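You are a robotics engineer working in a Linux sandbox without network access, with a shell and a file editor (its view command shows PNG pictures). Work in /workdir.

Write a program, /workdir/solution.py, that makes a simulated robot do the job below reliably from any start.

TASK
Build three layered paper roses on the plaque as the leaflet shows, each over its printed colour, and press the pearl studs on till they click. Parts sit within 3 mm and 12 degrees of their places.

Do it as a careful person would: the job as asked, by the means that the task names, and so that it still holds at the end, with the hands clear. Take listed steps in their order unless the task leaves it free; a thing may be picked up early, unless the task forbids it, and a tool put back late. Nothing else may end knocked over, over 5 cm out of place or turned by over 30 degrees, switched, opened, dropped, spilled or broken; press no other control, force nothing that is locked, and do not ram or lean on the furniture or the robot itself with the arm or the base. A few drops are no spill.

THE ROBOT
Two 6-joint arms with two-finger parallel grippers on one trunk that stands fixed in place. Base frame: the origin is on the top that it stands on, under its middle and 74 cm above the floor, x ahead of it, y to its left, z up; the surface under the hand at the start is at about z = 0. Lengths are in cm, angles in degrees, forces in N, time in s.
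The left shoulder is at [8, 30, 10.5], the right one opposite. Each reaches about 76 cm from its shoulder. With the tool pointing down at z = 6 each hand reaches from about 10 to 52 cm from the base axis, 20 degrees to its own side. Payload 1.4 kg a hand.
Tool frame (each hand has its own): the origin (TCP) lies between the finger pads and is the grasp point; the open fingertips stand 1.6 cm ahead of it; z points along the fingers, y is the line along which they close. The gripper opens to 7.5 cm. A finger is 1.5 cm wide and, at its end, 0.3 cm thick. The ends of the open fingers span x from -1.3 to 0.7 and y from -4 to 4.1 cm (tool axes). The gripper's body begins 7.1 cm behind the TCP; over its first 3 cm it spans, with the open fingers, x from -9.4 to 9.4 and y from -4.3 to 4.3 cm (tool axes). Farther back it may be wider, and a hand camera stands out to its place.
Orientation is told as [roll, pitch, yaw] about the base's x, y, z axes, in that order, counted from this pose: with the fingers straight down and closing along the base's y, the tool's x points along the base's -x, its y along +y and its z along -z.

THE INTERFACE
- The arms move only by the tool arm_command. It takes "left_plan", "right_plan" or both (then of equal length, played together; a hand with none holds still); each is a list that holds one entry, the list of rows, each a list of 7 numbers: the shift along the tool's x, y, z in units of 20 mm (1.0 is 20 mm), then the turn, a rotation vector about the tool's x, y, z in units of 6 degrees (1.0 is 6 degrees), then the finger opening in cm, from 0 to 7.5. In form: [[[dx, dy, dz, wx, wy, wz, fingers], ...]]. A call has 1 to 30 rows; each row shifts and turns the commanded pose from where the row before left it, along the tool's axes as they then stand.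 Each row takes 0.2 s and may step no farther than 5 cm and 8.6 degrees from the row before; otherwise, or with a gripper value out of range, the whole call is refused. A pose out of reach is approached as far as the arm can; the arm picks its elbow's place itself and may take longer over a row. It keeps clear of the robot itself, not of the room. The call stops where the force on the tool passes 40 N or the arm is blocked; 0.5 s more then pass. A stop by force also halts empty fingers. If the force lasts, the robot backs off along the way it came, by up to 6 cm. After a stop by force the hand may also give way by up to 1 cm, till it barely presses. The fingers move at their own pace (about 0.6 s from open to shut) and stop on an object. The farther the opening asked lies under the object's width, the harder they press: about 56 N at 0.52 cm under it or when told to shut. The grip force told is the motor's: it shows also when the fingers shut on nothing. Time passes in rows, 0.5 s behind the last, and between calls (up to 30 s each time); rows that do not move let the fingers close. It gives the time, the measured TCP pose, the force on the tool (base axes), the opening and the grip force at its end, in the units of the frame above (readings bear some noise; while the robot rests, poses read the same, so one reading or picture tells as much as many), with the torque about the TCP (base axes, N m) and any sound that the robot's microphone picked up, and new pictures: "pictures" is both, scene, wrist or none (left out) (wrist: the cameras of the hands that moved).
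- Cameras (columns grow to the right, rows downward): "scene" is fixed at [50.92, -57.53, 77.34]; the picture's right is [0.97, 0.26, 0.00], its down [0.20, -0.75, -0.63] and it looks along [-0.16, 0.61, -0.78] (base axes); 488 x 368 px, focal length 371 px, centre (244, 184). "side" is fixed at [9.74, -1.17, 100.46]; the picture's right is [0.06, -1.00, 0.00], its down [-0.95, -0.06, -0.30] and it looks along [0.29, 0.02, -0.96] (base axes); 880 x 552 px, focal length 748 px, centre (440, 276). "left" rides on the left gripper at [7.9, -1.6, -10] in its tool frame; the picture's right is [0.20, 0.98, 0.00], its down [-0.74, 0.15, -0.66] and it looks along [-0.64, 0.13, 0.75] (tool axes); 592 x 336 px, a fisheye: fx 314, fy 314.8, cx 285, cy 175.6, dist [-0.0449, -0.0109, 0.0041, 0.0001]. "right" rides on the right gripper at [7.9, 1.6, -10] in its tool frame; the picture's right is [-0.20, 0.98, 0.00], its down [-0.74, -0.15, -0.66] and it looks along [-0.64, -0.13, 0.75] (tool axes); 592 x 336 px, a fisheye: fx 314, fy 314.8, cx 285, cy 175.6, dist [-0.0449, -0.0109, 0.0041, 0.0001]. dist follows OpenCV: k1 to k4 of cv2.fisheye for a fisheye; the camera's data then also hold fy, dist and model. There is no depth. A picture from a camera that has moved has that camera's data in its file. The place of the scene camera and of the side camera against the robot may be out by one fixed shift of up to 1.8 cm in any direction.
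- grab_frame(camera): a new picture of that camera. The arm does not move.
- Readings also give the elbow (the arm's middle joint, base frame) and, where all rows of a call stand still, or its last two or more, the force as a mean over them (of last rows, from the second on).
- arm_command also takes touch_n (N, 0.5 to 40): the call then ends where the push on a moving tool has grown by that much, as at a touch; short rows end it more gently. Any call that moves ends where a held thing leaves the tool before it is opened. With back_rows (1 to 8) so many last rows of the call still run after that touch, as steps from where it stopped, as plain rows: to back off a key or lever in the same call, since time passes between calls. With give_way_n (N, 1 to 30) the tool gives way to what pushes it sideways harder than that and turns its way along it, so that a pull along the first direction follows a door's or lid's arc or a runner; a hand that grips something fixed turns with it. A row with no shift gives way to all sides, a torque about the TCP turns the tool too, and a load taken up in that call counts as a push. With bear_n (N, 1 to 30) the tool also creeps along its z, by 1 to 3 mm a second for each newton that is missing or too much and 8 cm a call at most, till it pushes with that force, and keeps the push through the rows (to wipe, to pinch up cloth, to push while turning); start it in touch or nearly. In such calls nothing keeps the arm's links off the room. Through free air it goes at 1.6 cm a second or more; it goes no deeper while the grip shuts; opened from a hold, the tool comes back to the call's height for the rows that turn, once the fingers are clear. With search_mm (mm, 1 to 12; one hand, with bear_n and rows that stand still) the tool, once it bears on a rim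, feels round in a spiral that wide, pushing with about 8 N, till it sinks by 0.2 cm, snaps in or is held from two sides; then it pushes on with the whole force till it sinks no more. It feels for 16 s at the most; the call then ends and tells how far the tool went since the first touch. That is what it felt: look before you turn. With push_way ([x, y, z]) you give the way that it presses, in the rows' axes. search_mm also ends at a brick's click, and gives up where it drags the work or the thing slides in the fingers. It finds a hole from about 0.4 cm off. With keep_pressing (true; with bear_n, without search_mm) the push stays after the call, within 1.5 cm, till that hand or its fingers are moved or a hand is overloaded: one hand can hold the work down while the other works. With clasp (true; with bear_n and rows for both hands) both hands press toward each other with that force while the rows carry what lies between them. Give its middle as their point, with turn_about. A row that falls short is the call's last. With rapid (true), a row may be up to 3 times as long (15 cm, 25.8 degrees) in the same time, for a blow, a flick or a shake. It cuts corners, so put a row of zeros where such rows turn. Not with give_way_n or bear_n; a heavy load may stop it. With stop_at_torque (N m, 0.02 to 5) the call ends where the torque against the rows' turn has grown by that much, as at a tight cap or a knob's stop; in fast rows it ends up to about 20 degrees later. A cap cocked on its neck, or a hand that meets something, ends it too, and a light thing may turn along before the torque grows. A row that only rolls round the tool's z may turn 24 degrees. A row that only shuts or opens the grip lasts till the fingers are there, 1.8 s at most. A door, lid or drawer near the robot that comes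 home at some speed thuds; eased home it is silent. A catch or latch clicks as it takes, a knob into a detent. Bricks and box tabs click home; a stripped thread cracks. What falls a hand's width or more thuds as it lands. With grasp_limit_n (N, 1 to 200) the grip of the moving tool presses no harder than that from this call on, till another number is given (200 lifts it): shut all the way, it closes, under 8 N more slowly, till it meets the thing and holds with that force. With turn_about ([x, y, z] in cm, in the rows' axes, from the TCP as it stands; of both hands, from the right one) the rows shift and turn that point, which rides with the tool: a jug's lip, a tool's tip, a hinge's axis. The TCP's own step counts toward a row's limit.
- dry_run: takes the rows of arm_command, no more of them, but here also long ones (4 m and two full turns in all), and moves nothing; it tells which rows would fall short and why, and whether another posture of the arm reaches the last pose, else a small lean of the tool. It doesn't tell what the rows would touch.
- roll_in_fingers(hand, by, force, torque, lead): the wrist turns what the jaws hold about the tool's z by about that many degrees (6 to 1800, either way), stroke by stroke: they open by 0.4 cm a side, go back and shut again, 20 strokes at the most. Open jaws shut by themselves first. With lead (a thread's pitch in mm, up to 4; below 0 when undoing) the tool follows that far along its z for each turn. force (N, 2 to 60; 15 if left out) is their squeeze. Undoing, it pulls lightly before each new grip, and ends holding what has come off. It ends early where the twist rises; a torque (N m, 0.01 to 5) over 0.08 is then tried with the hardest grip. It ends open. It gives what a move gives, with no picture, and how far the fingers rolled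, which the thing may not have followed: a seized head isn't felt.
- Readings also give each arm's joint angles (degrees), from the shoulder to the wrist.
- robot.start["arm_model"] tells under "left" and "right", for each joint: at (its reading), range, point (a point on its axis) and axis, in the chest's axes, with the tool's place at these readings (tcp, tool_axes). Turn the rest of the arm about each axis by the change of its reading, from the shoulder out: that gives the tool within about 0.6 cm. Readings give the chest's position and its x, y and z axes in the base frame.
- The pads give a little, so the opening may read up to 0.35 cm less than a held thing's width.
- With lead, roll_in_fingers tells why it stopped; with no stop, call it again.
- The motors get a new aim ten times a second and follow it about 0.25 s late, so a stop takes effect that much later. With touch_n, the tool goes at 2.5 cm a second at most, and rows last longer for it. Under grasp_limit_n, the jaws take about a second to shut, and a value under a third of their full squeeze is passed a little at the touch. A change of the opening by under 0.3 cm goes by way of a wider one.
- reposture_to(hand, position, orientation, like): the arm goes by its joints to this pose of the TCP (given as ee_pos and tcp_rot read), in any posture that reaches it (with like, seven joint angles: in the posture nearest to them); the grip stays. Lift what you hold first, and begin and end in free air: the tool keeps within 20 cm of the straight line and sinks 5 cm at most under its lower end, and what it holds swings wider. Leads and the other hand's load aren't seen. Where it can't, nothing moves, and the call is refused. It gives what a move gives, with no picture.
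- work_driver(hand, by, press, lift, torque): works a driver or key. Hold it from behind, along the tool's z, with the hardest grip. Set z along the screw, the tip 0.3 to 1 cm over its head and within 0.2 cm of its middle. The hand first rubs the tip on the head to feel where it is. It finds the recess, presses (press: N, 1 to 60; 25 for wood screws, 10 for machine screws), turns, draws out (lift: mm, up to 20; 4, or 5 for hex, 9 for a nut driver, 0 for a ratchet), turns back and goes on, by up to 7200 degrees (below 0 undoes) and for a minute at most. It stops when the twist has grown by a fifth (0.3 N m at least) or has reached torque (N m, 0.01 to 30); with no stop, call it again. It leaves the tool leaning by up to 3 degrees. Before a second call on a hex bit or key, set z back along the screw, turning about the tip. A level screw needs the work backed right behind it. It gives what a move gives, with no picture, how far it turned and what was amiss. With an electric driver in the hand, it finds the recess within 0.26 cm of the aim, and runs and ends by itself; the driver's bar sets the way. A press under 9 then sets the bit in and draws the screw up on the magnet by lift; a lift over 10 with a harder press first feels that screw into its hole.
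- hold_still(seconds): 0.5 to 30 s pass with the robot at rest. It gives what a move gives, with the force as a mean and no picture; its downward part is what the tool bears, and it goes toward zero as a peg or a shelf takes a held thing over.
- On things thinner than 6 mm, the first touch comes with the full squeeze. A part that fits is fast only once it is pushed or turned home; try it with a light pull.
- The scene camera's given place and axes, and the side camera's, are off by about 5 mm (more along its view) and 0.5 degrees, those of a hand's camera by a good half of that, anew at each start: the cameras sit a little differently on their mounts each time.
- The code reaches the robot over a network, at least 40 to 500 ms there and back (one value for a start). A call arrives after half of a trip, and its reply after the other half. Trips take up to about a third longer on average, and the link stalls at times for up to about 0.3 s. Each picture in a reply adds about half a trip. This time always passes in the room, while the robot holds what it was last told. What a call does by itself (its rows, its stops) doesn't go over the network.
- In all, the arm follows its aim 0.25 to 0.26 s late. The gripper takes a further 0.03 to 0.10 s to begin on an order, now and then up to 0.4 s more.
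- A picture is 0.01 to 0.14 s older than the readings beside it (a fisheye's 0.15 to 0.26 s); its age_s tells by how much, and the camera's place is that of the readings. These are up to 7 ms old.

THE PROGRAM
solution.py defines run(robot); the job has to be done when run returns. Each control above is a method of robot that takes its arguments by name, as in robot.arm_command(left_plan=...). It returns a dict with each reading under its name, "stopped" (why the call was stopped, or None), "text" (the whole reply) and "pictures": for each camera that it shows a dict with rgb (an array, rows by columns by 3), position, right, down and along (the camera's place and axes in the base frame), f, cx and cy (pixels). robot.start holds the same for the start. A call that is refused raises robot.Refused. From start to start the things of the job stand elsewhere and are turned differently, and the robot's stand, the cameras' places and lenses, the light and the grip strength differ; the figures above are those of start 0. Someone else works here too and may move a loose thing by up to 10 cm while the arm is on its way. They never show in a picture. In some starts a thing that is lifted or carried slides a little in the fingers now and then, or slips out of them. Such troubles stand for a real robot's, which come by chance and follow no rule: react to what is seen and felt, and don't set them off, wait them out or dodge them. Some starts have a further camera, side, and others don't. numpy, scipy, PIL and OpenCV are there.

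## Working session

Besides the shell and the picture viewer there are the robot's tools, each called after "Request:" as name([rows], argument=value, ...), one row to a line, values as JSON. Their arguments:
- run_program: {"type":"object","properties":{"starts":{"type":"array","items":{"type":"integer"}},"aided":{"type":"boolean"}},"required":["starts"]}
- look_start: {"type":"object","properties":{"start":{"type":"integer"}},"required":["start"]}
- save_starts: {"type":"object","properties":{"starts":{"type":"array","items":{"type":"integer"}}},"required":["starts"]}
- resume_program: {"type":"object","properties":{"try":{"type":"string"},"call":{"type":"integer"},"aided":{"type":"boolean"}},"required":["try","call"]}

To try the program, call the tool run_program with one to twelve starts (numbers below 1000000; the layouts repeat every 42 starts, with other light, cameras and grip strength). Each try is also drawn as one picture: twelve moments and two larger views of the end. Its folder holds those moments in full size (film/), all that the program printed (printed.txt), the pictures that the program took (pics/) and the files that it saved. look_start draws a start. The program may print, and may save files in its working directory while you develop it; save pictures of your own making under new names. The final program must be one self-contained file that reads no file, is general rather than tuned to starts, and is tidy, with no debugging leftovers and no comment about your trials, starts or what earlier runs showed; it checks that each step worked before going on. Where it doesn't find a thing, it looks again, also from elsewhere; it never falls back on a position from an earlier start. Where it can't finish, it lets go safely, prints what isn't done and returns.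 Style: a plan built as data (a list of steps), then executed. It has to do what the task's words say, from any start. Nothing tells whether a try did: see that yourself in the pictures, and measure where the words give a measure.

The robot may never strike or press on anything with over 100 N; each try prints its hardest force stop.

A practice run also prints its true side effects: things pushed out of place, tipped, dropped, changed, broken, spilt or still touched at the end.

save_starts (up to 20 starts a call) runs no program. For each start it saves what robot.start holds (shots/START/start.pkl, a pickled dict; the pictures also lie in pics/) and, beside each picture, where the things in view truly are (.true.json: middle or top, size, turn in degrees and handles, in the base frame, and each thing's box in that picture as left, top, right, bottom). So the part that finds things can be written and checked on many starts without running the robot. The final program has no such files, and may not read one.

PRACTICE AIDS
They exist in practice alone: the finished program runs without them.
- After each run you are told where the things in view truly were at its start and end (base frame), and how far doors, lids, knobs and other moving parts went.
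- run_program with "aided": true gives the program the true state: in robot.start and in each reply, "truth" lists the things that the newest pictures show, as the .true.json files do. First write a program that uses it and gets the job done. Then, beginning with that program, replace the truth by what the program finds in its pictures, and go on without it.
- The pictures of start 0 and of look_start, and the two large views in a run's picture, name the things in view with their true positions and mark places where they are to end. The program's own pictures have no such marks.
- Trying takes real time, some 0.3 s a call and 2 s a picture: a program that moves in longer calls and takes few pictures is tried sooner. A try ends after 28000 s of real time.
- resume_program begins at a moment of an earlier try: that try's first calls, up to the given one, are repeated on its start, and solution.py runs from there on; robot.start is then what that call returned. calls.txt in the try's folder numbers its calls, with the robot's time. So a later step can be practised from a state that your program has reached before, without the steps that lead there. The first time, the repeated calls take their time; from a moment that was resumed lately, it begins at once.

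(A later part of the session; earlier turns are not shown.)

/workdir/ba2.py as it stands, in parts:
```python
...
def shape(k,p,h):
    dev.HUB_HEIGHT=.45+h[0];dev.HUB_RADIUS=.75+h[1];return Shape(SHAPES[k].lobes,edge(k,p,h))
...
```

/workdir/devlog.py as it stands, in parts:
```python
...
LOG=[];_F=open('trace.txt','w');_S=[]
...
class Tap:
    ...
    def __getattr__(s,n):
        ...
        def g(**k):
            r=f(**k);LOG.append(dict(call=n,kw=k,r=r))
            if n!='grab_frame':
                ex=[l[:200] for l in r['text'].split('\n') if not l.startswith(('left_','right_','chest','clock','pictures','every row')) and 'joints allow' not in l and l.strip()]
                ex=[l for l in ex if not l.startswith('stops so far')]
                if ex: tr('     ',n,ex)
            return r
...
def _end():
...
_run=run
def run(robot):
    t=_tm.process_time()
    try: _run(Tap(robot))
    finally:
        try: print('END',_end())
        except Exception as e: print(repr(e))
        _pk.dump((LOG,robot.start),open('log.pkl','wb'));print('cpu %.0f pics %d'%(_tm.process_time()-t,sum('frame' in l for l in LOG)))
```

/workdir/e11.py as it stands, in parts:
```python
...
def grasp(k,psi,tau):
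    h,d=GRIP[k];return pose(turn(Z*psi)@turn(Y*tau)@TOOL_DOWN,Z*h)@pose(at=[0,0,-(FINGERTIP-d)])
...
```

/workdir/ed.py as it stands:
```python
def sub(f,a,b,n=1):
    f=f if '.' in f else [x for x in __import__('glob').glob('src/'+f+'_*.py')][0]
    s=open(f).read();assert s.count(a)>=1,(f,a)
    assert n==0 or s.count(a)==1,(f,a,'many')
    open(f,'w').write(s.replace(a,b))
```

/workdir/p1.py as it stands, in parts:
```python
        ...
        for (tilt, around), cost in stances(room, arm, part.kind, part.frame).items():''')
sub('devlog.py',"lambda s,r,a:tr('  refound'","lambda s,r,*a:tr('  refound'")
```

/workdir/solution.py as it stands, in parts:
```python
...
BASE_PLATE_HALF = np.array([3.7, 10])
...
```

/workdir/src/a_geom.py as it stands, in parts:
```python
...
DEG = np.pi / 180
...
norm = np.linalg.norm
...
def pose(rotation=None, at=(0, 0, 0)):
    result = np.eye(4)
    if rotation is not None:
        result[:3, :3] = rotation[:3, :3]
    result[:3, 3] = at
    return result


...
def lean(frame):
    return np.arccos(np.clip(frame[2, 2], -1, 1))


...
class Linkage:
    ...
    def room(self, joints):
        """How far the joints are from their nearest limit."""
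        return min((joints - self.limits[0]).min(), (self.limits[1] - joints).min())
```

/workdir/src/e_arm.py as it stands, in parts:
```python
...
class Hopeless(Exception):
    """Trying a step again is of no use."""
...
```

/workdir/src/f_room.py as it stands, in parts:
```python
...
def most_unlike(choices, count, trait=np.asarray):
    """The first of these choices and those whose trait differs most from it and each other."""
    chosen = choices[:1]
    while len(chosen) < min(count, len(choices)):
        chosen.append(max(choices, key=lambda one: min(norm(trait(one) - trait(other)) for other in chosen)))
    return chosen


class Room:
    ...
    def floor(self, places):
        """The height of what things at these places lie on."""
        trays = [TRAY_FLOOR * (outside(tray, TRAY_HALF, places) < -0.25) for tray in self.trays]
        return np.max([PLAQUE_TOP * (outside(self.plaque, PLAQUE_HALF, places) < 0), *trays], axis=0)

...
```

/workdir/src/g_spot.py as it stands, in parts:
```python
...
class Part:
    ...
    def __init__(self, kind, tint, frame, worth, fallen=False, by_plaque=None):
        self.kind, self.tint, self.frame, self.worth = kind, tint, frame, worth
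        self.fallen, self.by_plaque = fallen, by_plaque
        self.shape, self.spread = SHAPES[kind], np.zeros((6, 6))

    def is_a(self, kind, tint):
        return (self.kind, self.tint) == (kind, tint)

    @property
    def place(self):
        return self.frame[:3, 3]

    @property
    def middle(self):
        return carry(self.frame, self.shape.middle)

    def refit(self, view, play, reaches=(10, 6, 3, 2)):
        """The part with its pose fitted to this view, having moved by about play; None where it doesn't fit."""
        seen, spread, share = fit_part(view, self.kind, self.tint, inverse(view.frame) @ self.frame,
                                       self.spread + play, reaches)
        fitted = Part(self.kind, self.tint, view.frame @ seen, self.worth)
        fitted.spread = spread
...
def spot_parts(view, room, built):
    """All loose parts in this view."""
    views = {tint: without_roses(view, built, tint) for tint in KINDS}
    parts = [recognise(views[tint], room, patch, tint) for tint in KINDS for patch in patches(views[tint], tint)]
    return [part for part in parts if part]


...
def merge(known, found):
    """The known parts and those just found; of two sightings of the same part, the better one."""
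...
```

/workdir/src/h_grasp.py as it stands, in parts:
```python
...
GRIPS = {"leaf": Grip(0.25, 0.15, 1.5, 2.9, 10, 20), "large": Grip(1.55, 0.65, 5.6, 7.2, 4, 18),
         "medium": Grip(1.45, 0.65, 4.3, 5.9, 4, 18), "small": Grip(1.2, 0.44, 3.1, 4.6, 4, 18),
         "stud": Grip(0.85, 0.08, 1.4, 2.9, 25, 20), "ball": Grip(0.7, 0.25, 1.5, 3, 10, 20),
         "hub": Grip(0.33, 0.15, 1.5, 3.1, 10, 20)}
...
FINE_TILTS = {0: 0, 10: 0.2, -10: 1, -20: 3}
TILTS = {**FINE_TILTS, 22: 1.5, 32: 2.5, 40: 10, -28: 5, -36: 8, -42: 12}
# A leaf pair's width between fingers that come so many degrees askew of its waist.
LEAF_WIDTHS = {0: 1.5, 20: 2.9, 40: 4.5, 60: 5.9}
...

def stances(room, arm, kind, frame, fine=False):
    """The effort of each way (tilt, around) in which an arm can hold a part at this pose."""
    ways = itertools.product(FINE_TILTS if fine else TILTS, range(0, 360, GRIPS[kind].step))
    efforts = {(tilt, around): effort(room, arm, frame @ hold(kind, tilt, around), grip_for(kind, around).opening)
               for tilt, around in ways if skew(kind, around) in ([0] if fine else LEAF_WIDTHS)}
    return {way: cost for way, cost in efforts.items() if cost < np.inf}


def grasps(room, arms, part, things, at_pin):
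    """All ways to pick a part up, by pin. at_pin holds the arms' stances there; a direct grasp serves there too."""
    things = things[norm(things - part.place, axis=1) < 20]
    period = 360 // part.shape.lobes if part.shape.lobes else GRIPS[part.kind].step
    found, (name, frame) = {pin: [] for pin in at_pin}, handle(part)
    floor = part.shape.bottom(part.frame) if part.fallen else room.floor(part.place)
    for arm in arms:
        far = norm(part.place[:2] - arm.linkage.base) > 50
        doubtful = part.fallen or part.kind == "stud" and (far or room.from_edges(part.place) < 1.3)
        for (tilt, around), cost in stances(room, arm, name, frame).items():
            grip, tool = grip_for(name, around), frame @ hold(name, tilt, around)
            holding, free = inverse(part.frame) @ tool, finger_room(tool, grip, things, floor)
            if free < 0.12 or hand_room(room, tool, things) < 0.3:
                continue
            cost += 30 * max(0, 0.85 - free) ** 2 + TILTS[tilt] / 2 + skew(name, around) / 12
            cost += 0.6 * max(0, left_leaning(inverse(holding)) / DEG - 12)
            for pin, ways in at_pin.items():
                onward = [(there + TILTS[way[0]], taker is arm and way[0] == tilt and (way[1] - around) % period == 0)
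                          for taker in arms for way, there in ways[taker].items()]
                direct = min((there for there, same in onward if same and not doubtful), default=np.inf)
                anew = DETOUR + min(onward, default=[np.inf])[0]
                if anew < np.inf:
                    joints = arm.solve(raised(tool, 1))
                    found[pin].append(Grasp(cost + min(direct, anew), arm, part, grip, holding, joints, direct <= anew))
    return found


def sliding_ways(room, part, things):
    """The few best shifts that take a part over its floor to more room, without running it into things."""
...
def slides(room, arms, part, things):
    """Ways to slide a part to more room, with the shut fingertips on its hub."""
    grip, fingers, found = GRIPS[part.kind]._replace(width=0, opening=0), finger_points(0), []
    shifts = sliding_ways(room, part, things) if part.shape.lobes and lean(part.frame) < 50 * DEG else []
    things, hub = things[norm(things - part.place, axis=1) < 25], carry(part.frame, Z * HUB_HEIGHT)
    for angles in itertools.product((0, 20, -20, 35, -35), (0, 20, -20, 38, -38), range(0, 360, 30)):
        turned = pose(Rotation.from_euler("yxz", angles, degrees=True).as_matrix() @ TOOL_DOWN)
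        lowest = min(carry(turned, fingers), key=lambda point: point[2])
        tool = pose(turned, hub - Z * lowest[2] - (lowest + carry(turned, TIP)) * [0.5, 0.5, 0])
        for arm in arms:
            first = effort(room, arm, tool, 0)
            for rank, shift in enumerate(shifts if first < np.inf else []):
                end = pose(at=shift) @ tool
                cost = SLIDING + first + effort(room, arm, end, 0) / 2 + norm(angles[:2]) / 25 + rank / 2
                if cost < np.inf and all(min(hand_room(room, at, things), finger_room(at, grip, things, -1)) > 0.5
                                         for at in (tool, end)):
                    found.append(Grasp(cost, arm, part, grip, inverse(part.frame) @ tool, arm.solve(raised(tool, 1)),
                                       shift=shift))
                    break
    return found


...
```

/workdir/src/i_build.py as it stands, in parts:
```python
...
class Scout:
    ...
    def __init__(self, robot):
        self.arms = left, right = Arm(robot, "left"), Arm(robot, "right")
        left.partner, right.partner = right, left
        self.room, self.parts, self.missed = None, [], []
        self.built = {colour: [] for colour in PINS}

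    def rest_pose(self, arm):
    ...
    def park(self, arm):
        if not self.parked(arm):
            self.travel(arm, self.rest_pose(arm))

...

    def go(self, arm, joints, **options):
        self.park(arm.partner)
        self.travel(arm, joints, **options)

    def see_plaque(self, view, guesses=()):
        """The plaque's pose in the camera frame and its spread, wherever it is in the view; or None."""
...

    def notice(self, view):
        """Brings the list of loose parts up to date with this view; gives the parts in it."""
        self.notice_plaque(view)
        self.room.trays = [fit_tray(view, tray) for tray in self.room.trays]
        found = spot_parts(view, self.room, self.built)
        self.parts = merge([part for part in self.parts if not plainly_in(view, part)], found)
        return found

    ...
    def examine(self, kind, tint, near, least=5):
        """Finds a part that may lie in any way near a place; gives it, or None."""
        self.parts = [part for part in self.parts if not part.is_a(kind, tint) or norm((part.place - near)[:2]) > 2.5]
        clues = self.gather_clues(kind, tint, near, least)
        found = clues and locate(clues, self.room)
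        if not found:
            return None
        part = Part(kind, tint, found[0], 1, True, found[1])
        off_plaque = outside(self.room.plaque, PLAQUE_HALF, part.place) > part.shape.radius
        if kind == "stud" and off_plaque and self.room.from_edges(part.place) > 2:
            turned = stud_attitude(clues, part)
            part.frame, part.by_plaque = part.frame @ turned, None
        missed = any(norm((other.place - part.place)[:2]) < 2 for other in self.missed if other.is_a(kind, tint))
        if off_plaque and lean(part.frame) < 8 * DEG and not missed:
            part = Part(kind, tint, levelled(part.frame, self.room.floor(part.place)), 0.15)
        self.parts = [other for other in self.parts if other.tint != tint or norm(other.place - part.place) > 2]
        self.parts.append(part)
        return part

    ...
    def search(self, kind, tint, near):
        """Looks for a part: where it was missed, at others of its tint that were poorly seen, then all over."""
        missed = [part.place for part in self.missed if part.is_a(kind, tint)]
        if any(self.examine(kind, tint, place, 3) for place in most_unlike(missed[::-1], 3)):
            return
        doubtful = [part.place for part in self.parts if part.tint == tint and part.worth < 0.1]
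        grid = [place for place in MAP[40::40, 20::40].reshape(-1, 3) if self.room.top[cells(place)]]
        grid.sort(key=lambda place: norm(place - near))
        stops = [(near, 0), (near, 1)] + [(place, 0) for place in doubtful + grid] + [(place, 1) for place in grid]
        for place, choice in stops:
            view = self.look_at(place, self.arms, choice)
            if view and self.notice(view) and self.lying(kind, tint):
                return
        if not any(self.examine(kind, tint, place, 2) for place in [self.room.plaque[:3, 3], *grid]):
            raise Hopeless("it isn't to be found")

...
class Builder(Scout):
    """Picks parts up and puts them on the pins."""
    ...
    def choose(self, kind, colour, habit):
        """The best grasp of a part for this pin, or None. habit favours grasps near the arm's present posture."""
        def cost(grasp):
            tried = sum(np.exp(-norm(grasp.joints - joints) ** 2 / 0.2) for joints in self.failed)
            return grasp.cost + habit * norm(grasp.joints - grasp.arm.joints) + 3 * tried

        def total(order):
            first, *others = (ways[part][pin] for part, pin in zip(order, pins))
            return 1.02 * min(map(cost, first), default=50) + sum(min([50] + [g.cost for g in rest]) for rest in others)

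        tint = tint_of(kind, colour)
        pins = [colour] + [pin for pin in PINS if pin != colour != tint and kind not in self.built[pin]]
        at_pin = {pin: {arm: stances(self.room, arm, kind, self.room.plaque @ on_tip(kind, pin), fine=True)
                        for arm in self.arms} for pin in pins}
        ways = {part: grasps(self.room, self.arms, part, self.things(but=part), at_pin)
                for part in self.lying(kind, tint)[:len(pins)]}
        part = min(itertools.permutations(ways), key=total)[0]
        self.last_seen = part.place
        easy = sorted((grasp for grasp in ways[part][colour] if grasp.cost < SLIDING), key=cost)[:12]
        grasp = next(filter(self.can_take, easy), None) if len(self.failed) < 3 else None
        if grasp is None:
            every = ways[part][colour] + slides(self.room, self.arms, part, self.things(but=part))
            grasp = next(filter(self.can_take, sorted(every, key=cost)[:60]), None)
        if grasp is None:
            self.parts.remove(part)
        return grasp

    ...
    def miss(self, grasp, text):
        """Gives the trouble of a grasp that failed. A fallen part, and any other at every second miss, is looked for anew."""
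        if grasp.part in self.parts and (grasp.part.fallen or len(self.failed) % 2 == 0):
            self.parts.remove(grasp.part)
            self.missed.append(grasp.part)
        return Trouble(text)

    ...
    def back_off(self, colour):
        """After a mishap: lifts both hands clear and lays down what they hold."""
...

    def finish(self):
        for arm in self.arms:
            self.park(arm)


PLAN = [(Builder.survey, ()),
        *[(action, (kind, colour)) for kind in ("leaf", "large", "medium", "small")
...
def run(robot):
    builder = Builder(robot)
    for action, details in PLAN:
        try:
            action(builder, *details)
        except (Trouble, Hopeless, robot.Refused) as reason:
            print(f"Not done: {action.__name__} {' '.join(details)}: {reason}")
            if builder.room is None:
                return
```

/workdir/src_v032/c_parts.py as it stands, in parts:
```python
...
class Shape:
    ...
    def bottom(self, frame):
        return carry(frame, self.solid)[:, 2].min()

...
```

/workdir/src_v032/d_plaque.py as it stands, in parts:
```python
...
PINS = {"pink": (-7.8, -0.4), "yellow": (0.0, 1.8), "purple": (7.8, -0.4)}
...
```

```bash
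cd /workdir && ls -la runs/033_start30 | head -20 && grep -v "held\|tip\|down \|rim" runs/033_start30/trace.txt | cut -c1-210 | head -120; df -h . | tail -1
```

```text
total 2392
drwxr-xr-x  4 agent agent    4096 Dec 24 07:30 .
drwxr-xr-x 74 agent agent    4096 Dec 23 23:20 ..
-rw-r--r--  1 agent agent  538323 Jan  1  1970 calls.txt
drwxr-xr-x  2 agent agent    4096 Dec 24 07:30 film
-rw-r--r--  1 agent agent 1422998 Jan  1  1970 film.png
drwxr-xr-x  2 agent agent  266240 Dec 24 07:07 pics
-rw-r--r--  1 agent agent     757 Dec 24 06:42 printed.txt
-rw-r--r--  1 agent agent  126827 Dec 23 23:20 solution.py
-rw-r--r--  1 agent agent   62496 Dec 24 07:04 trace.txt
#63 plaque [ 35.17   3.44] -180 foot 54.5 trays 2 st-pe(-0,29)0.02 la-pu(25,41)0.14 st-pe(1,35)0.02 la-ye(57,34)0.13 sm-pi(40,-38)0.12 la-ye(36,-56)0.05 st-pe(64,-24)0.08 st-pe(53,-27)0.13 me-ye(37,-27)0.14 le-
#63 MOUNT leaf pink
#68   choose left cost 0.5 tilt 0 spin -7 direct 1 1.5 [ 40.62  26.99   0.40]  lean 0
#73   choose left cost 0.6 tilt 0 spin -12 direct 1 1.5 [ 40.87  27.25   0.38]  lean 0
#87   DEVDROP
#103     clues ['0.71P', '0.71P', '0.64P', '0.75P']
#103   EXAMINE leaf green [ 42.84   4.20   0.00] -> (array([ 41.55,   6.16,   2.01]), 178, True, True) ([41.7, 6.2, 2.0], 177)
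#104   choose left cost 57.6 tilt 42 spin -7 direct 0 1.5 [ 41.54   6.15   2.37]  lean 178
#108     follow 0.62 True [ 41.69   6.21   2.08]
#109   choose left cost 57.7 tilt 42 spin -7 direct 0 1.5 [ 41.68   6.21   2.44]  lean 178
#111     follow 0.52 True [ 41.70   6.25   2.14]
#132   choose left cost 2.0 tilt 0 spin -33 direct 1 1.5 [ 48.10  15.71   0.00]  lean 0
#137   choose left cost 1.8 tilt 0 spin -38 direct 1 1.5 [48.29 15.58 -0.00]  lean 0
#152   over [-31  41  60  76   1  84]
#180   =>  2.220446049250313e-15 (array([-0.08, -0.06, -0.00]), 0, 0)
#180 MOUNT leaf yellow
#181   choose left cost 0.5 tilt -0 spin 61 direct 1 1.5 [30.66 15.79 -0.01]  lean 0
#186   choose left cost 0.5 tilt 0 spin 60 direct 1 1.5 [ 30.79  16.08   0.01]  lean 0
#188   !! pick_up it isn't under the hand
#191   choose left cost 0.3 tilt 0 spin 35 direct 1 1.5 [ 38.19  29.48   0.40]  lean 0
#196   choose left cost 0.2 tilt 0 spin -11 direct 1 1.5 [ 37.35  28.38   0.36]  lean 0
#201   choose left cost 0.2 tilt 0 spin -11 direct 1 1.5 [ 37.54  28.24   0.38]  lean 0
#217   DEVDROP
#233     clues ['0.86P', '0.80P', '0.74P', '0.87P']
#233   EXAMINE leaf green [ 33.87   3.74   0.00] -> (array([ 33.48,   3.78,   2.79]), 27, True, True) ([33.5, 3.7, 2.8], 26)
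#234   choose left cost 3.2 tilt -0 spin -8 direct 0 1.5 [ 33.53   3.62   2.47]  lean 27
#238     follow 0.86 True [ 33.50   3.77   2.93]
#239   choose left cost 3.2 tilt -0 spin -8 direct 0 1.5 [ 33.54   3.61   2.61]  lean 28
#241     follow 0.83 True [ 33.45   3.78   2.81]
#259   choose left cost 0.2 tilt 0 spin 5 direct 1 1.5 [16.05  6.02 -0.00]  lean 0
#264   choose left cost 0.2 tilt 0 spin 5 direct 1 1.5 [15.93  5.88 -0.01]  lean 0
#279   over [-40  40  64  77   1  48]
#310   =>  0.03490658503988886 (array([ 0.00,  0.00, -0.00]), 0, 1)
#310 MOUNT leaf purple
#311   choose left cost 0.3 tilt 0 spin 60 direct 1 1.5 [ 30.79  16.08   0.01]  lean 0
#319   choose right cost 1.9 tilt -10 spin -18 direct 1 1.5 [21.40 16.40 -0.01]  lean 0
#325   choose right cost 1.9 tilt -10 spin -18 direct 1 1.5 [ 21.41  16.46   0.06]  lean 0
#343   DEVDROP
#362     clues ['0.81P', '0.85P', '0.89P', '0.86P']
#362   EXAMINE leaf green [ 28.68   5.91   0.00] -> (array([ 28.41,   6.46,   2.71]), 25, True, True) ([28.5, 6.3, 2.7], 26)
#363   choose left cost 3.5 tilt 10 spin -70 direct 0 1.5 [ 28.39   6.31   2.38]  lean 25
#367     follow 0.81 True [ 28.41   6.25   2.78]
#368   choose left cost 3.5 tilt 10 spin -70 direct 0 1.5 [ 28.39   6.09   2.45]  lean 25
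#370     follow 0.81 True [ 28.39   6.31   2.69]
#388   choose left cost 0.0 tilt 0 spin 5 direct 1 1.5 [ 15.96   6.18   0.00]  lean 0
#393   choose left cost 0.0 tilt 0 spin 4 direct 1 1.5 [16.12  5.87 -0.01]  lean 0
#408   over [-51  25  86  67   0  -5]
#433   =>  0.03490658503988886 (array([-0.14, -0.02, -0.00]), 0, 2)
#433 SECURE leaf pink
#437   =>  2.220446049250313e-15 (array([-0.08, -0.06, -0.00]), 0, 0)
#437 SECURE leaf yellow
#441   =>  2.220446049250313e-15 (array([ 0.00,  0.00, -0.00]), 0, 1)
#441 SECURE leaf purple
#445   =>  2.220446049250313e-15 (array([-0.14, -0.02, -0.00]), 0, 2)
#445 MOUNT large pink
#446   choose left cost 6.9 tilt 32 spin 46 direct 0 5.6 [ 22.54  27.15   0.39]  lean 2
#451   choose left cost 6.2 tilt 32 spin 43 direct 0 5.6 [ 22.36  27.05   0.43]  lean 1
#474   choose left cost 0.5 tilt 0 spin 10 direct 1 5.6 [ 37.96  15.90   0.00]  lean 0
#479   choose left cost 0.5 tilt 0 spin 9 direct 1 5.6 [38.21 15.99 -0.02]  lean 0
#492   DEVDROP
#508     clues ['0.83P', '0.79P', '0.82P', '0.83P']
#508   EXAMINE large pink [ 42.94   5.70   0.00] -> (array([ 42.72,   5.92,   2.63]), 31, True, True) ([42.8, 6.0, 2.7], 31)
#509   choose left cost 3.6 tilt -0 spin -6 direct 0 5.6 [ 42.98   5.59   1.93]  lean 31
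#513     follow 0.89 True [ 42.90   6.02   2.77]
#514   choose left cost 3.6 tilt 0 spin -6 direct 0 5.6 [ 43.16   5.69   2.08]  lean 32
#516     follow 0.91 True [ 42.89   5.99   2.63]
#523 SECURE leaf pink
#539   =>  2.220446049250313e-15 (array([ 0.00,  0.00, -0.00]), 0, 0)
#540   choose left cost 0.5 tilt 0 spin 1 direct 1 5.6 [ 37.97  16.06   0.00]  lean 0
#545   choose left cost 0.5 tilt 0 spin 0 direct 1 5.6 [38.03 16.03 -0.00]  lean 1
#563   over [-31  45  52  82   1  82]
#581   =>  8.881784197001252e-16 (array([-0.06, -0.08, -0.00]), 0, 0)
#581 MOUNT large yellow
#582   choose left cost 4.9 tilt -20 spin 5 direct 0 5.6 [56.94 34.32 -0.11]  lean 1
#587   choose left cost 4.6 tilt -20 spin 4 direct 0 5.6 [57.21 34.56 -0.09]  lean 1
#611   choose left cost 0.0 tilt 0 spin -7 direct 1 5.6 [30.07 16.03 -0.00]  lean 0
#616   choose left cost 0.0 tilt 0 spin -6 direct 1 5.6 [30.10 16.09 -0.01]  lean 0
#629   DEVDROP
#645     clues ['0.77P', '0.44P', '0.72P', '0.49P']
#645   EXAMINE large yellow [ 35.41   1.74   0.00] -> (array([ 36.09,   1.95,   4.14]), 68, True, True) ([36.2, 1.8, 4.1], 68)
#649   choose right cost 0.5 tilt 0 spin 62 direct 1 5.6 [ 36.08 -56.43   0.00]  lean 0
#653   search large yellow [ 36.08 -56.43   0.00]
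#665     clues ['0.34', '0.44', '0.35']
#665   EXAMINE large yellow [ 36.08 -56.43   0.00] -> None ([36.2, 1.8, 4.1], 68)
#833   choose right cost 6.7 tilt 0 spin 5 direct 1 5.6 [ 10.06 -54.18   0.00]  lean 0
#837   search large yellow [ 10.06 -54.18   0.00]
#849     clues ['0.00', '0.40', '0.37']
#849   EXAMINE large yellow [ 10.06 -54.18   0.00] -> None ([36.2, 1.8, 4.1], 68)
#861     clues ['0.35', '0.42', '0.43']
#861   EXAMINE large yellow [ 36.08 -56.43   0.00] -> None ([36.2, 1.8, 4.1], 68)
#1035   choose right cost 8.0 tilt 0 spin 5 direct 1 5.6 [ 10.17 -54.24   0.00]  lean 0
#1039   search large yellow [ 10.17 -54.24   0.00]
#1051     clues ['0.00', '0.39', '0.36']
#1051   EXAMINE large yellow [ 10.17 -54.24   0.00] -> None ([36.2, 1.8, 4.1], 68)
#1063     clues ['0.35', '0.43', '0.35']
#1063   EXAMINE large yellow [ 36.08 -56.43   0.00] -> None ([36.2, 1.8, 4.1], 68)
#1075     clues ['0.00', '0.38', '0.38']
#1075   EXAMINE large yellow [ 10.06 -54.18   0.00] -> None ([36.2, 1.8, 4.1], 68)
#1249   choose right cost 5.1 tilt -10 spin 5 direct 1 5.6 [ 10.20 -54.30   0.00]  lean 0
#1253   search large yellow [ 10.20 -54.30   0.00]
#1265     clues ['0.00', '0.39', '0.37']
#1265   EXAMINE large yellow [ 10.20 -54.30   0.00] -> None ([36.2, 1.8, 4.1], 68)
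#1277     clues ['0.33', '0.44', '0.35']
#1277   EXAMINE large yellow [ 36.08 -56.43   0.00] -> None ([36.2, 1.8, 4.1], 68)
#1289     clues ['0.00', '0.37', '0.38']
#1289   EXAMINE large yellow [ 10.06 -54.18   0.00] -> None ([36.2, 1.8, 4.1], 68)
#1463   choose right cost 6.1 tilt 0 spin 5 direct 1 5.6 [  9.99 -54.10   0.00]  lean 0
#1467   search large yellow [  9.99 -54.10   0.00]
#1479     clues ['0.00', '0.39', '0.38']
#1479   EXAMINE large yellow [  9.99 -54.10   0.00] -> None ([36.2, 1.8, 4.1], 68)
#1491     clues ['0.34', '0.42', '0.37']
#1491   EXAMINE large yellow [ 36.08 -56.43   0.00] -> None ([36.2, 1.8, 4.1], 68)
#1503     clues ['0.00', '0.38', '0.38']
#1503   EXAMINE large yellow [ 10.20 -54.30   0.00] -> None ([36.2, 1.8, 4.1], 68)
#1677   choose right cost 6.2 tilt 0 spin 5 direct 1 5.6 [ 10.10 -54.15  -0.00]  lean 0
#1681   search large yellow [ 10.10 -54.15  -0.00]
#1693     clues ['0.00', '0.39', '0.38']
#1693   EXAMINE large yellow [ 10.10 -54.15  -0.00] -> None ([36.2, 1.8, 4.1], 68)
#1705     clues ['0.35', '0.47', '0.35']
#1705   EXAMINE large yellow [ 36.08 -56.43   0.00] -> None ([36.2, 1.8, 4.1], 68)
/dev/vda        252G   11G   71G  14% /
```

```bash
cd /workdir && for r in runs/03[012]*; do echo $r $(tail -1 $r/calls.txt | cut -c1-60) $(grep cpu $r/printed.txt); done
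```

```text
runs/030_start1 63 122.2 s grab_frame cpu 18 pics 21
runs/030_start18 72 150.4 s grab_frame cpu 19 pics 23
runs/030_start30 92 183.8 s grab_frame cpu 21 pics 28
runs/030_start36 71 132.5 s grab_frame cpu 21 pics 23
runs/030_start9 73 166.6 s grab_frame cpu 18 pics 23
runs/031_start30 745 1114.5 s grab_frame cpu 86 pics 183
runs/032_start1 759 1088.2 s grab_frame cpu 90 pics 174
runs/032_start18 778 1220.7 s grab_frame cpu 96 pics 177
runs/032_start36 710 922.4 s grab_frame cpu 97 pics 161
runs/032_start9 772 1356.3 s grab_frame cpu 82 pics 180
```

```bash
cd /workdir && rm -rf runs/033_start30/pics && cp -r src src_v033 && cat ed.py && grep -n "stances(\|TILTS" src/*.py | cut -c1-170 && cat > tmp/p.py <<'EOF'
import sys; sys.path.insert(0,'/workdir')
from ed import sub
sub('h','''TILTS = {**FINE_TILTS, 22: 1.5, 32: 2.5, 40: 10, -28: 5, -36: 8, -42: 12}
''','''LOOSE_TILTS = {**FINE_TILTS, 22: 1.5, 32: 2.5, 40: 10, -28: 5, -36: 8, -42: 12}
TILTS = {**LOOSE_TILTS, 58: 16, -58: 16, 76: 20, -76: 20}
''')
sub('h','''def stances(room, arm, kind, frame, fine=False):
    """The effort of each way (tilt, around) in which an arm can hold a part at this pose."""
    ways = itertools.product(FINE_TILTS if fine else TILTS, range(0, 360, GRIPS[kind].step))
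''','''def stances(room, arm, kind, frame, tilts=FINE_TILTS):
    """The effort of each way (tilt, around) in which an arm can hold a part at this pose."""
    ways = itertools.product(tilts, range(0, 360, GRIPS[kind].step))
''')
sub('h','([0] if fine else LEAF_WIDTHS)','([0] if tilts is FINE_TILTS else LEAF_WIDTHS)')
sub('h','''stances(room, arm, name, frame).items():''','''stances(room, arm, name, frame, tilts).items():''')
sub('h','''    floor = part.shape.bottom(part.frame) if part.fallen else room.floor(part.place)
''','''    floor = part.shape.bottom(part.frame) if part.fallen else room.floor(part.place)
    tilts = TILTS if lean(frame) > 30 * DEG else LOOSE_TILTS
''')
sub('h','''    shifts = sliding_ways(room, part, things) if part.shape.lobes and lean(part.frame) < 50 * DEG else []
''','''    can_slide = part.shape.lobes and lean(part.frame) < 50 * DEG and part.shape.bottom(part.frame) < 1
    shifts = sliding_ways(room, part, things) if can_slide else []
''')
s=open('src/i_build.py').read().replace(', fine=True)',')');open('src/i_build.py','w').write(s)
sub('i','''        self.room, self.parts, self.missed = None, [], []
        self.built = {colour: [] for colour in PINS}
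''','''        self.room, self.parts, self.missed, self.deadline = None, [], [], 0
        self.built = {colour: [] for colour in PINS}

    def clock(self):
        return max(arm.reply["clock"] for arm in self.arms)
''')
sub('i','''    def go(self, arm, joints, **options):
        self.park(arm.partner)
''','''    def go(self, arm, joints, **options):
        if self.clock() > self.deadline:
            raise Hopeless("it takes too long")
        self.park(arm.partner)
''')
sub('i','''        found = spot_parts(view, self.room, self.built)
        self.parts = merge([part for part in self.parts if not plainly''','''        found = [part for part in spot_parts(view, self.room, self.built) if part.measured or not self.was_missed(part)]
        self.parts = merge([part for part in self.parts if not plainly''')
sub('i','''    def notice(self, view):''','''    def was_missed(self, part):
        """Whether a hand has already come in vain for such a part at this place."""
        return any(other.is_a(part.kind, part.tint) and norm((other.place - part.place)[:2]) < 2
                   for other in self.missed)

    def notice(self, view):''')
sub('i','''        missed = any(norm((other.place - part.place)[:2]) < 2 for other in self.missed if other.is_a(kind, tint))
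        if off_plaque and lean(part.frame) < 8 * DEG and not missed:''','''        if off_plaque and lean(part.frame) < 8 * DEG and not self.was_missed(part):''')
sub('i','''        missed = [part.place for part in self.missed if part.is_a(kind, tint)]
        if any(self.examine(kind, tint, place, 3) for place in most_unlike(missed[::-1], 3)):
            return
''','''        for part in reversed(self.missed):
            if part.is_a(kind, tint) and part.worth:
                part.worth = 0
                if self.examine(kind, tint, part.place, 3):
                    return
''')
sub('i','''        if grasp is None:
            self.parts.remove(part)
        return grasp
''','''        if grasp is None:
            self.parts.remove(part)
            self.missed.append(part)
        return grasp
''')
sub('i','''        """Gives the trouble of a grasp that failed. A fallen part, and any other at every second miss, is looked for anew."""''',
 '''        """Gives the trouble of a failed grasp. A fallen part is looked for anew, any other at every second miss."""''')
sub('i','''    def finish(self):
        for arm in self.arms:''','''    def finish(self):
        self.back_off(next(iter(PINS)))
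        for arm in self.arms:''')
sub('i','''PLAN = [(Builder.survey''','''STEP_TIME = 900  # after so many seconds a step is given up
PLAN = [(Builder.survey''')
sub('i','''    for action, details in PLAN:
        try:''','''    for action, details in PLAN:
        builder.deadline = builder.clock() + STEP_TIME
        try:''')
sub('src/g_spot.py','''    @property
    def place(self):''','''    @property
    def measured(self):
        return self.spread.any()

    @property
    def place(self):''')
EOF
python tmp/p.py; cat src/*.py > tmp/final.py; awk 'length>120{print FILENAME": "FNR": "length}' src/*.py; grep -n "fine" src/*.py | cut -c1-140; sed -n 1,30p src/a_geom.py; grep "set down" runs/033_start30/trace.txt | cut -c1-200 | head
```

```text
def sub(f,a,b,n=1):
    f=f if '.' in f else [x for x in __import__('glob').glob('src/'+f+'_*.py')][0]
    s=open(f).read();assert s.count(a)>=1,(f,a)
    assert n==0 or s.count(a)==1,(f,a,'many')
    open(f,'w').write(s.replace(a,b))
src/h_grasp.py:14:FINE_TILTS = {0: 0, 10: 0.2, -10: 1, -20: 3}
src/h_grasp.py:15:TILTS = {**FINE_TILTS, 22: 1.5, 32: 2.5, 40: 10, -28: 5, -36: 8, -42: 12}
src/h_grasp.py:35:    grip, steep = GRIPS[kind], tilt not in FINE_TILTS
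src/h_grasp.py:88:def stances(room, arm, kind, frame, fine=False):
src/h_grasp.py:90:    ways = itertools.product(FINE_TILTS if fine else TILTS, range(0, 360, GRIPS[kind].step))
src/h_grasp.py:105:        for (tilt, around), cost in stances(room, arm, name, frame).items():
src/h_grasp.py:110:            cost += 30 * max(0, 0.85 - free) ** 2 + TILTS[tilt] / 2 + skew(name, around) / 12
src/h_grasp.py:113:                onward = [(there + TILTS[way[0]], taker is arm and way[0] == tilt and (way[1] - around) % period == 0)
src/i_build.py:258:        at_pin = {pin: {arm: stances(self.room, arm, kind, self.room.plaque @ on_tip(kind, pin), fine=True)
src/i_build.py:520:        ways = [(cost + TILTS[way[0]] + 0.8 * self.parked(arm), way, arm)
src/i_build.py:521:                for arm in self.arms for way, cost in stances(self.room, arm, "stud", frame, fine=True).items()]
src/i_build.py:535:            for (tilt, around), cost in stances(self.room, arm, kind, part.frame, fine=True).items():
src/i_build.py:537:                cost += 3 * TILTS[tilt] + 30 * max(0, 0.85 - finger_room(part.frame @ holding, grip, things, 0)) ** 2
src/f_room.py: 153: 121
src/b_view.py:78:        fine = 0.5 * (before - after) / np.minimum(before - 2 * at + after, -1e-9)
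src/b_view.py:79:        return steps[best] + STEP * np.clip(fine, -1, 1), peak[rows, best]
src/b_view.py:125:    def refine(step, reaches):
src/b_view.py:144:    fits = [refine(guess, (24, 12, 6, 3, 2)) for guess in guesses]
src/e_arm.py:11:# Axes and the joints that serve them in fine moves. The swing is left out, since it has play.
"""Builds three layered paper roses on the pins of a plaque and presses the pearl studs on.

Lengths are in cm and angles in radians. A pose is a 4 x 4 matrix.
"""
import contextlib
import copy
import functools
import itertools
from collections import namedtuple

import cv2
import numpy as np
from scipy import ndimage
from scipy.linalg import block_diag
from scipy.optimize import least_squares
from scipy.spatial import KDTree
from scipy.spatial.transform import Rotation

DEG = np.pi / 180
X, Y, Z = np.eye(3)
TOOL_DOWN = np.diag([-1.0, 1.0, -1.0])
norm = np.linalg.norm


# ---------------------------------------------------------------- poses and cameras

def turn(vector):
    return cv2.Rodrigues(np.asarray(vector, float))[0]


#131   set down [ 38.19  29.48   0.40] tool lean 47 part lean 93 [-28.00  35.00  89.00  82.00  42.00 -42.00] ([37.5, 28.3, 0.8], 0)
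#258   set down [16.05  6.02 -0.00] tool lean 0 part lean 2 [-68.00   8.00 103.00  68.00   2.00   5.00] ([16.0, 5.8, 0.4], 0)
#387   set down [ 15.96   6.18   0.00] tool lean 11 part lean 2 [-67.00  18.00  93.00  77.00   1.00   4.00] ([16.1, 5.8, 0.4], 0)
#473   set down [ 37.96  15.90   0.00] tool lean 33 part lean 3 [ -6.00  30.00  86.00  77.00 -27.00  58.00] ([38.2, 16.0, 0.8], 0)
#535   set down [ 37.97  16.06   0.00] tool lean 2 part lean 0 [-25.00  27.00  78.00  74.00   3.00   2.00] ([37.9, 15.9, 0.8], 0)
#610   set down [30.07 16.03 -0.00] tool lean 19 part lean 2 [-29.00   0.00 110.00  67.00 -16.00 -94.00] ([30.1, 16.1, 0.8], 0)
```

```bash
cd /workdir && for r in runs/02[789]* runs/03[12]*; do echo $r $(stat -c %y $r/solution.py | cut -c12-19) $(stat -c %y $r/trace.txt | cut -c12-19); done; sed -n 148,156p src/f_room.py; cat > tmp/names.py <<'EOF'
import ast,sys,builtins,re,collections
src=open(sys.argv[1]).read();tree=ast.parse(src)
words=collections.Counter(n.id if isinstance(n,ast.Name) else n.attr for n in ast.walk(tree) if isinstance(n,(ast.Name,ast.Attribute)) and isinstance(n.ctx,ast.Load))
defs=set()
for n in ast.walk(tree):
    if isinstance(n,(ast.FunctionDef,ast.ClassDef)): defs.add(n.name)
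    if isinstance(n,ast.Name) and isinstance(n.ctx,ast.Store): defs.add(n.id)
    if isinstance(n,ast.Attribute) and isinstance(n.ctx,ast.Store): defs.add(n.attr)
    if isinstance(n,ast.arg): defs.add(n.arg)
    if isinstance(n,ast.alias): defs.add((n.asname or n.name))
print('unused',[d for d in defs if not words[d] and not d.startswith('_')])
import symtable
top=symtable.symtable(src,'x','exec');G={s.get_name() for s in top.get_symbols() if s.is_assigned() or s.is_imported() or s.is_namespace()}
def walk(t):
    for s in t.get_symbols():
        if s.is_global() and s.get_name() not in G and not hasattr(builtins,s.get_name()): print('undefined',t.get_name(),s.get_name())
        if t.get_type()=='function' and s.is_local() and not s.is_referenced() and s.get_name() not in('_','self','.0') and not any(s.get_name() in [x.get_name() for x in c.get_symbols()] for c in t.get_children()): print('unused local',t.get_name(),s.get_name())
    for c in t.get_children(): walk(c)
walk(top)
EOF
python tmp/names.py tmp/final.py; ls src
```

```text
runs/027_start10 20:17:08
runs/028_start10 20:28:24
runs/029_start1 20:51:04 21:11:12
runs/029_start20 20:51:27 21:23:01
runs/029_start35 20:51:04 21:13:55
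runs/029_start36 20:51:03 21:50:13
runs/029_start5 20:51:30 21:09:21
runs/029_start9 20:51:03 21:38:21
runs/031_start30 22:27:40 22:40:03
runs/032_start1 22:41:17 22:53:50
runs/032_start18 22:41:17 22:55:32
runs/032_start36 22:41:14 22:52:39
runs/032_start9 22:41:18 22:56:19
        posts = [norm(points[:, :2] - base, axis=1) - 3.8 for base in self.bases]
        return np.minimum.reduce([stand, self.wall - x, mast, *posts])

    def on_robot(self, place):
        """Whether a place lies on the mast's foot or on an arm's base plate."""
        return norm(place[:2]) < 6.5 or any((abs(place[:2] - base) < BASE_PLATE_HALF + 0.7).all() for base in self.bases)

    def toward_robot(self, place):
        """The direction from a place to the nearest of the robot's posts."""
unused []
unused local find_mount refine
unused local hulls pixels
unused local attitudes spins
unused local rim_support light
unused local patches least
unused local patches labels
unused local patches stats
unused local calibrate play
unused local from_edges places
unused local routes risk
unused local recognise floor
unused local spot_parts view
unused local spot_parts room
unused local spot_parts built
unused local spot_parts views
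unused local lambda places
unused local around_holes holes
unused local support blur
unused local locate heights
unused local stances room
unused local stances arm
unused local stances frame
unused local grasps period
unused local grasps ways
unused local sight guesses
unused local things but
unused local choose at_pin
unused local over tip
unused local straighten frame
a_geom.py
b_view.py
c_parts.py
d_plaque.py
e_arm.py
f_room.py
g_spot.py
gg_fallen.py
h_grasp.py
i_build.pystat: cannot statx 'runs/027_start10/trace.txt': No such file or directory
stat: cannot statx 'runs/028_start10/trace.txt': No such file or directory
```

```bash
cd /workdir && cat > tmp/p.py <<'EOF'
import sys; sys.path.insert(0,'/workdir')
from ed import sub
sub('f','''        return norm(place[:2]) < 6.5 or any((abs(place[:2] - base) < BASE_PLATE_HALF + 0.7).all() for base in self.bases)
''','''        on_plate = any((abs(place[:2] - base) < BASE_PLATE_HALF + 0.7).all() for base in self.bases)
        return on_plate or norm(place[:2]) < 6.5
''')
sub('devlog.py','''            r=f(**k);LOG''','''            r=f(**k)
            if r.get('clock',0)>2600: raise TimeoutError
            LOG''')
sub('devlog.py','''    try: _run(Tap(robot))
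''','''    try: _run(Tap(robot))
    except TimeoutError: print('DEV TIME GUARD')
''')
sub('devlog.py',"try: print('END',_end())","try: 'truth' in robot.start and print('END',_end())")
EOF
python tmp/p.py; cat src/*.py devlog.py > solution.py && python -c "import solution" && timeout 300 python t59.py 1 2>&1 | tail -8 | cut -c1-200
```

```text
1 medium 24 (array([-0.023,  0.287, -0.047]), 22, True) 10s True left 17.3 rel 10 [-32.  22.  96.  45.  -2.  52.] None 1s [(np.float64(0.0), 0), (np.float64(0.0), 0), (np.float64(0.0), 0), (np.float64
```

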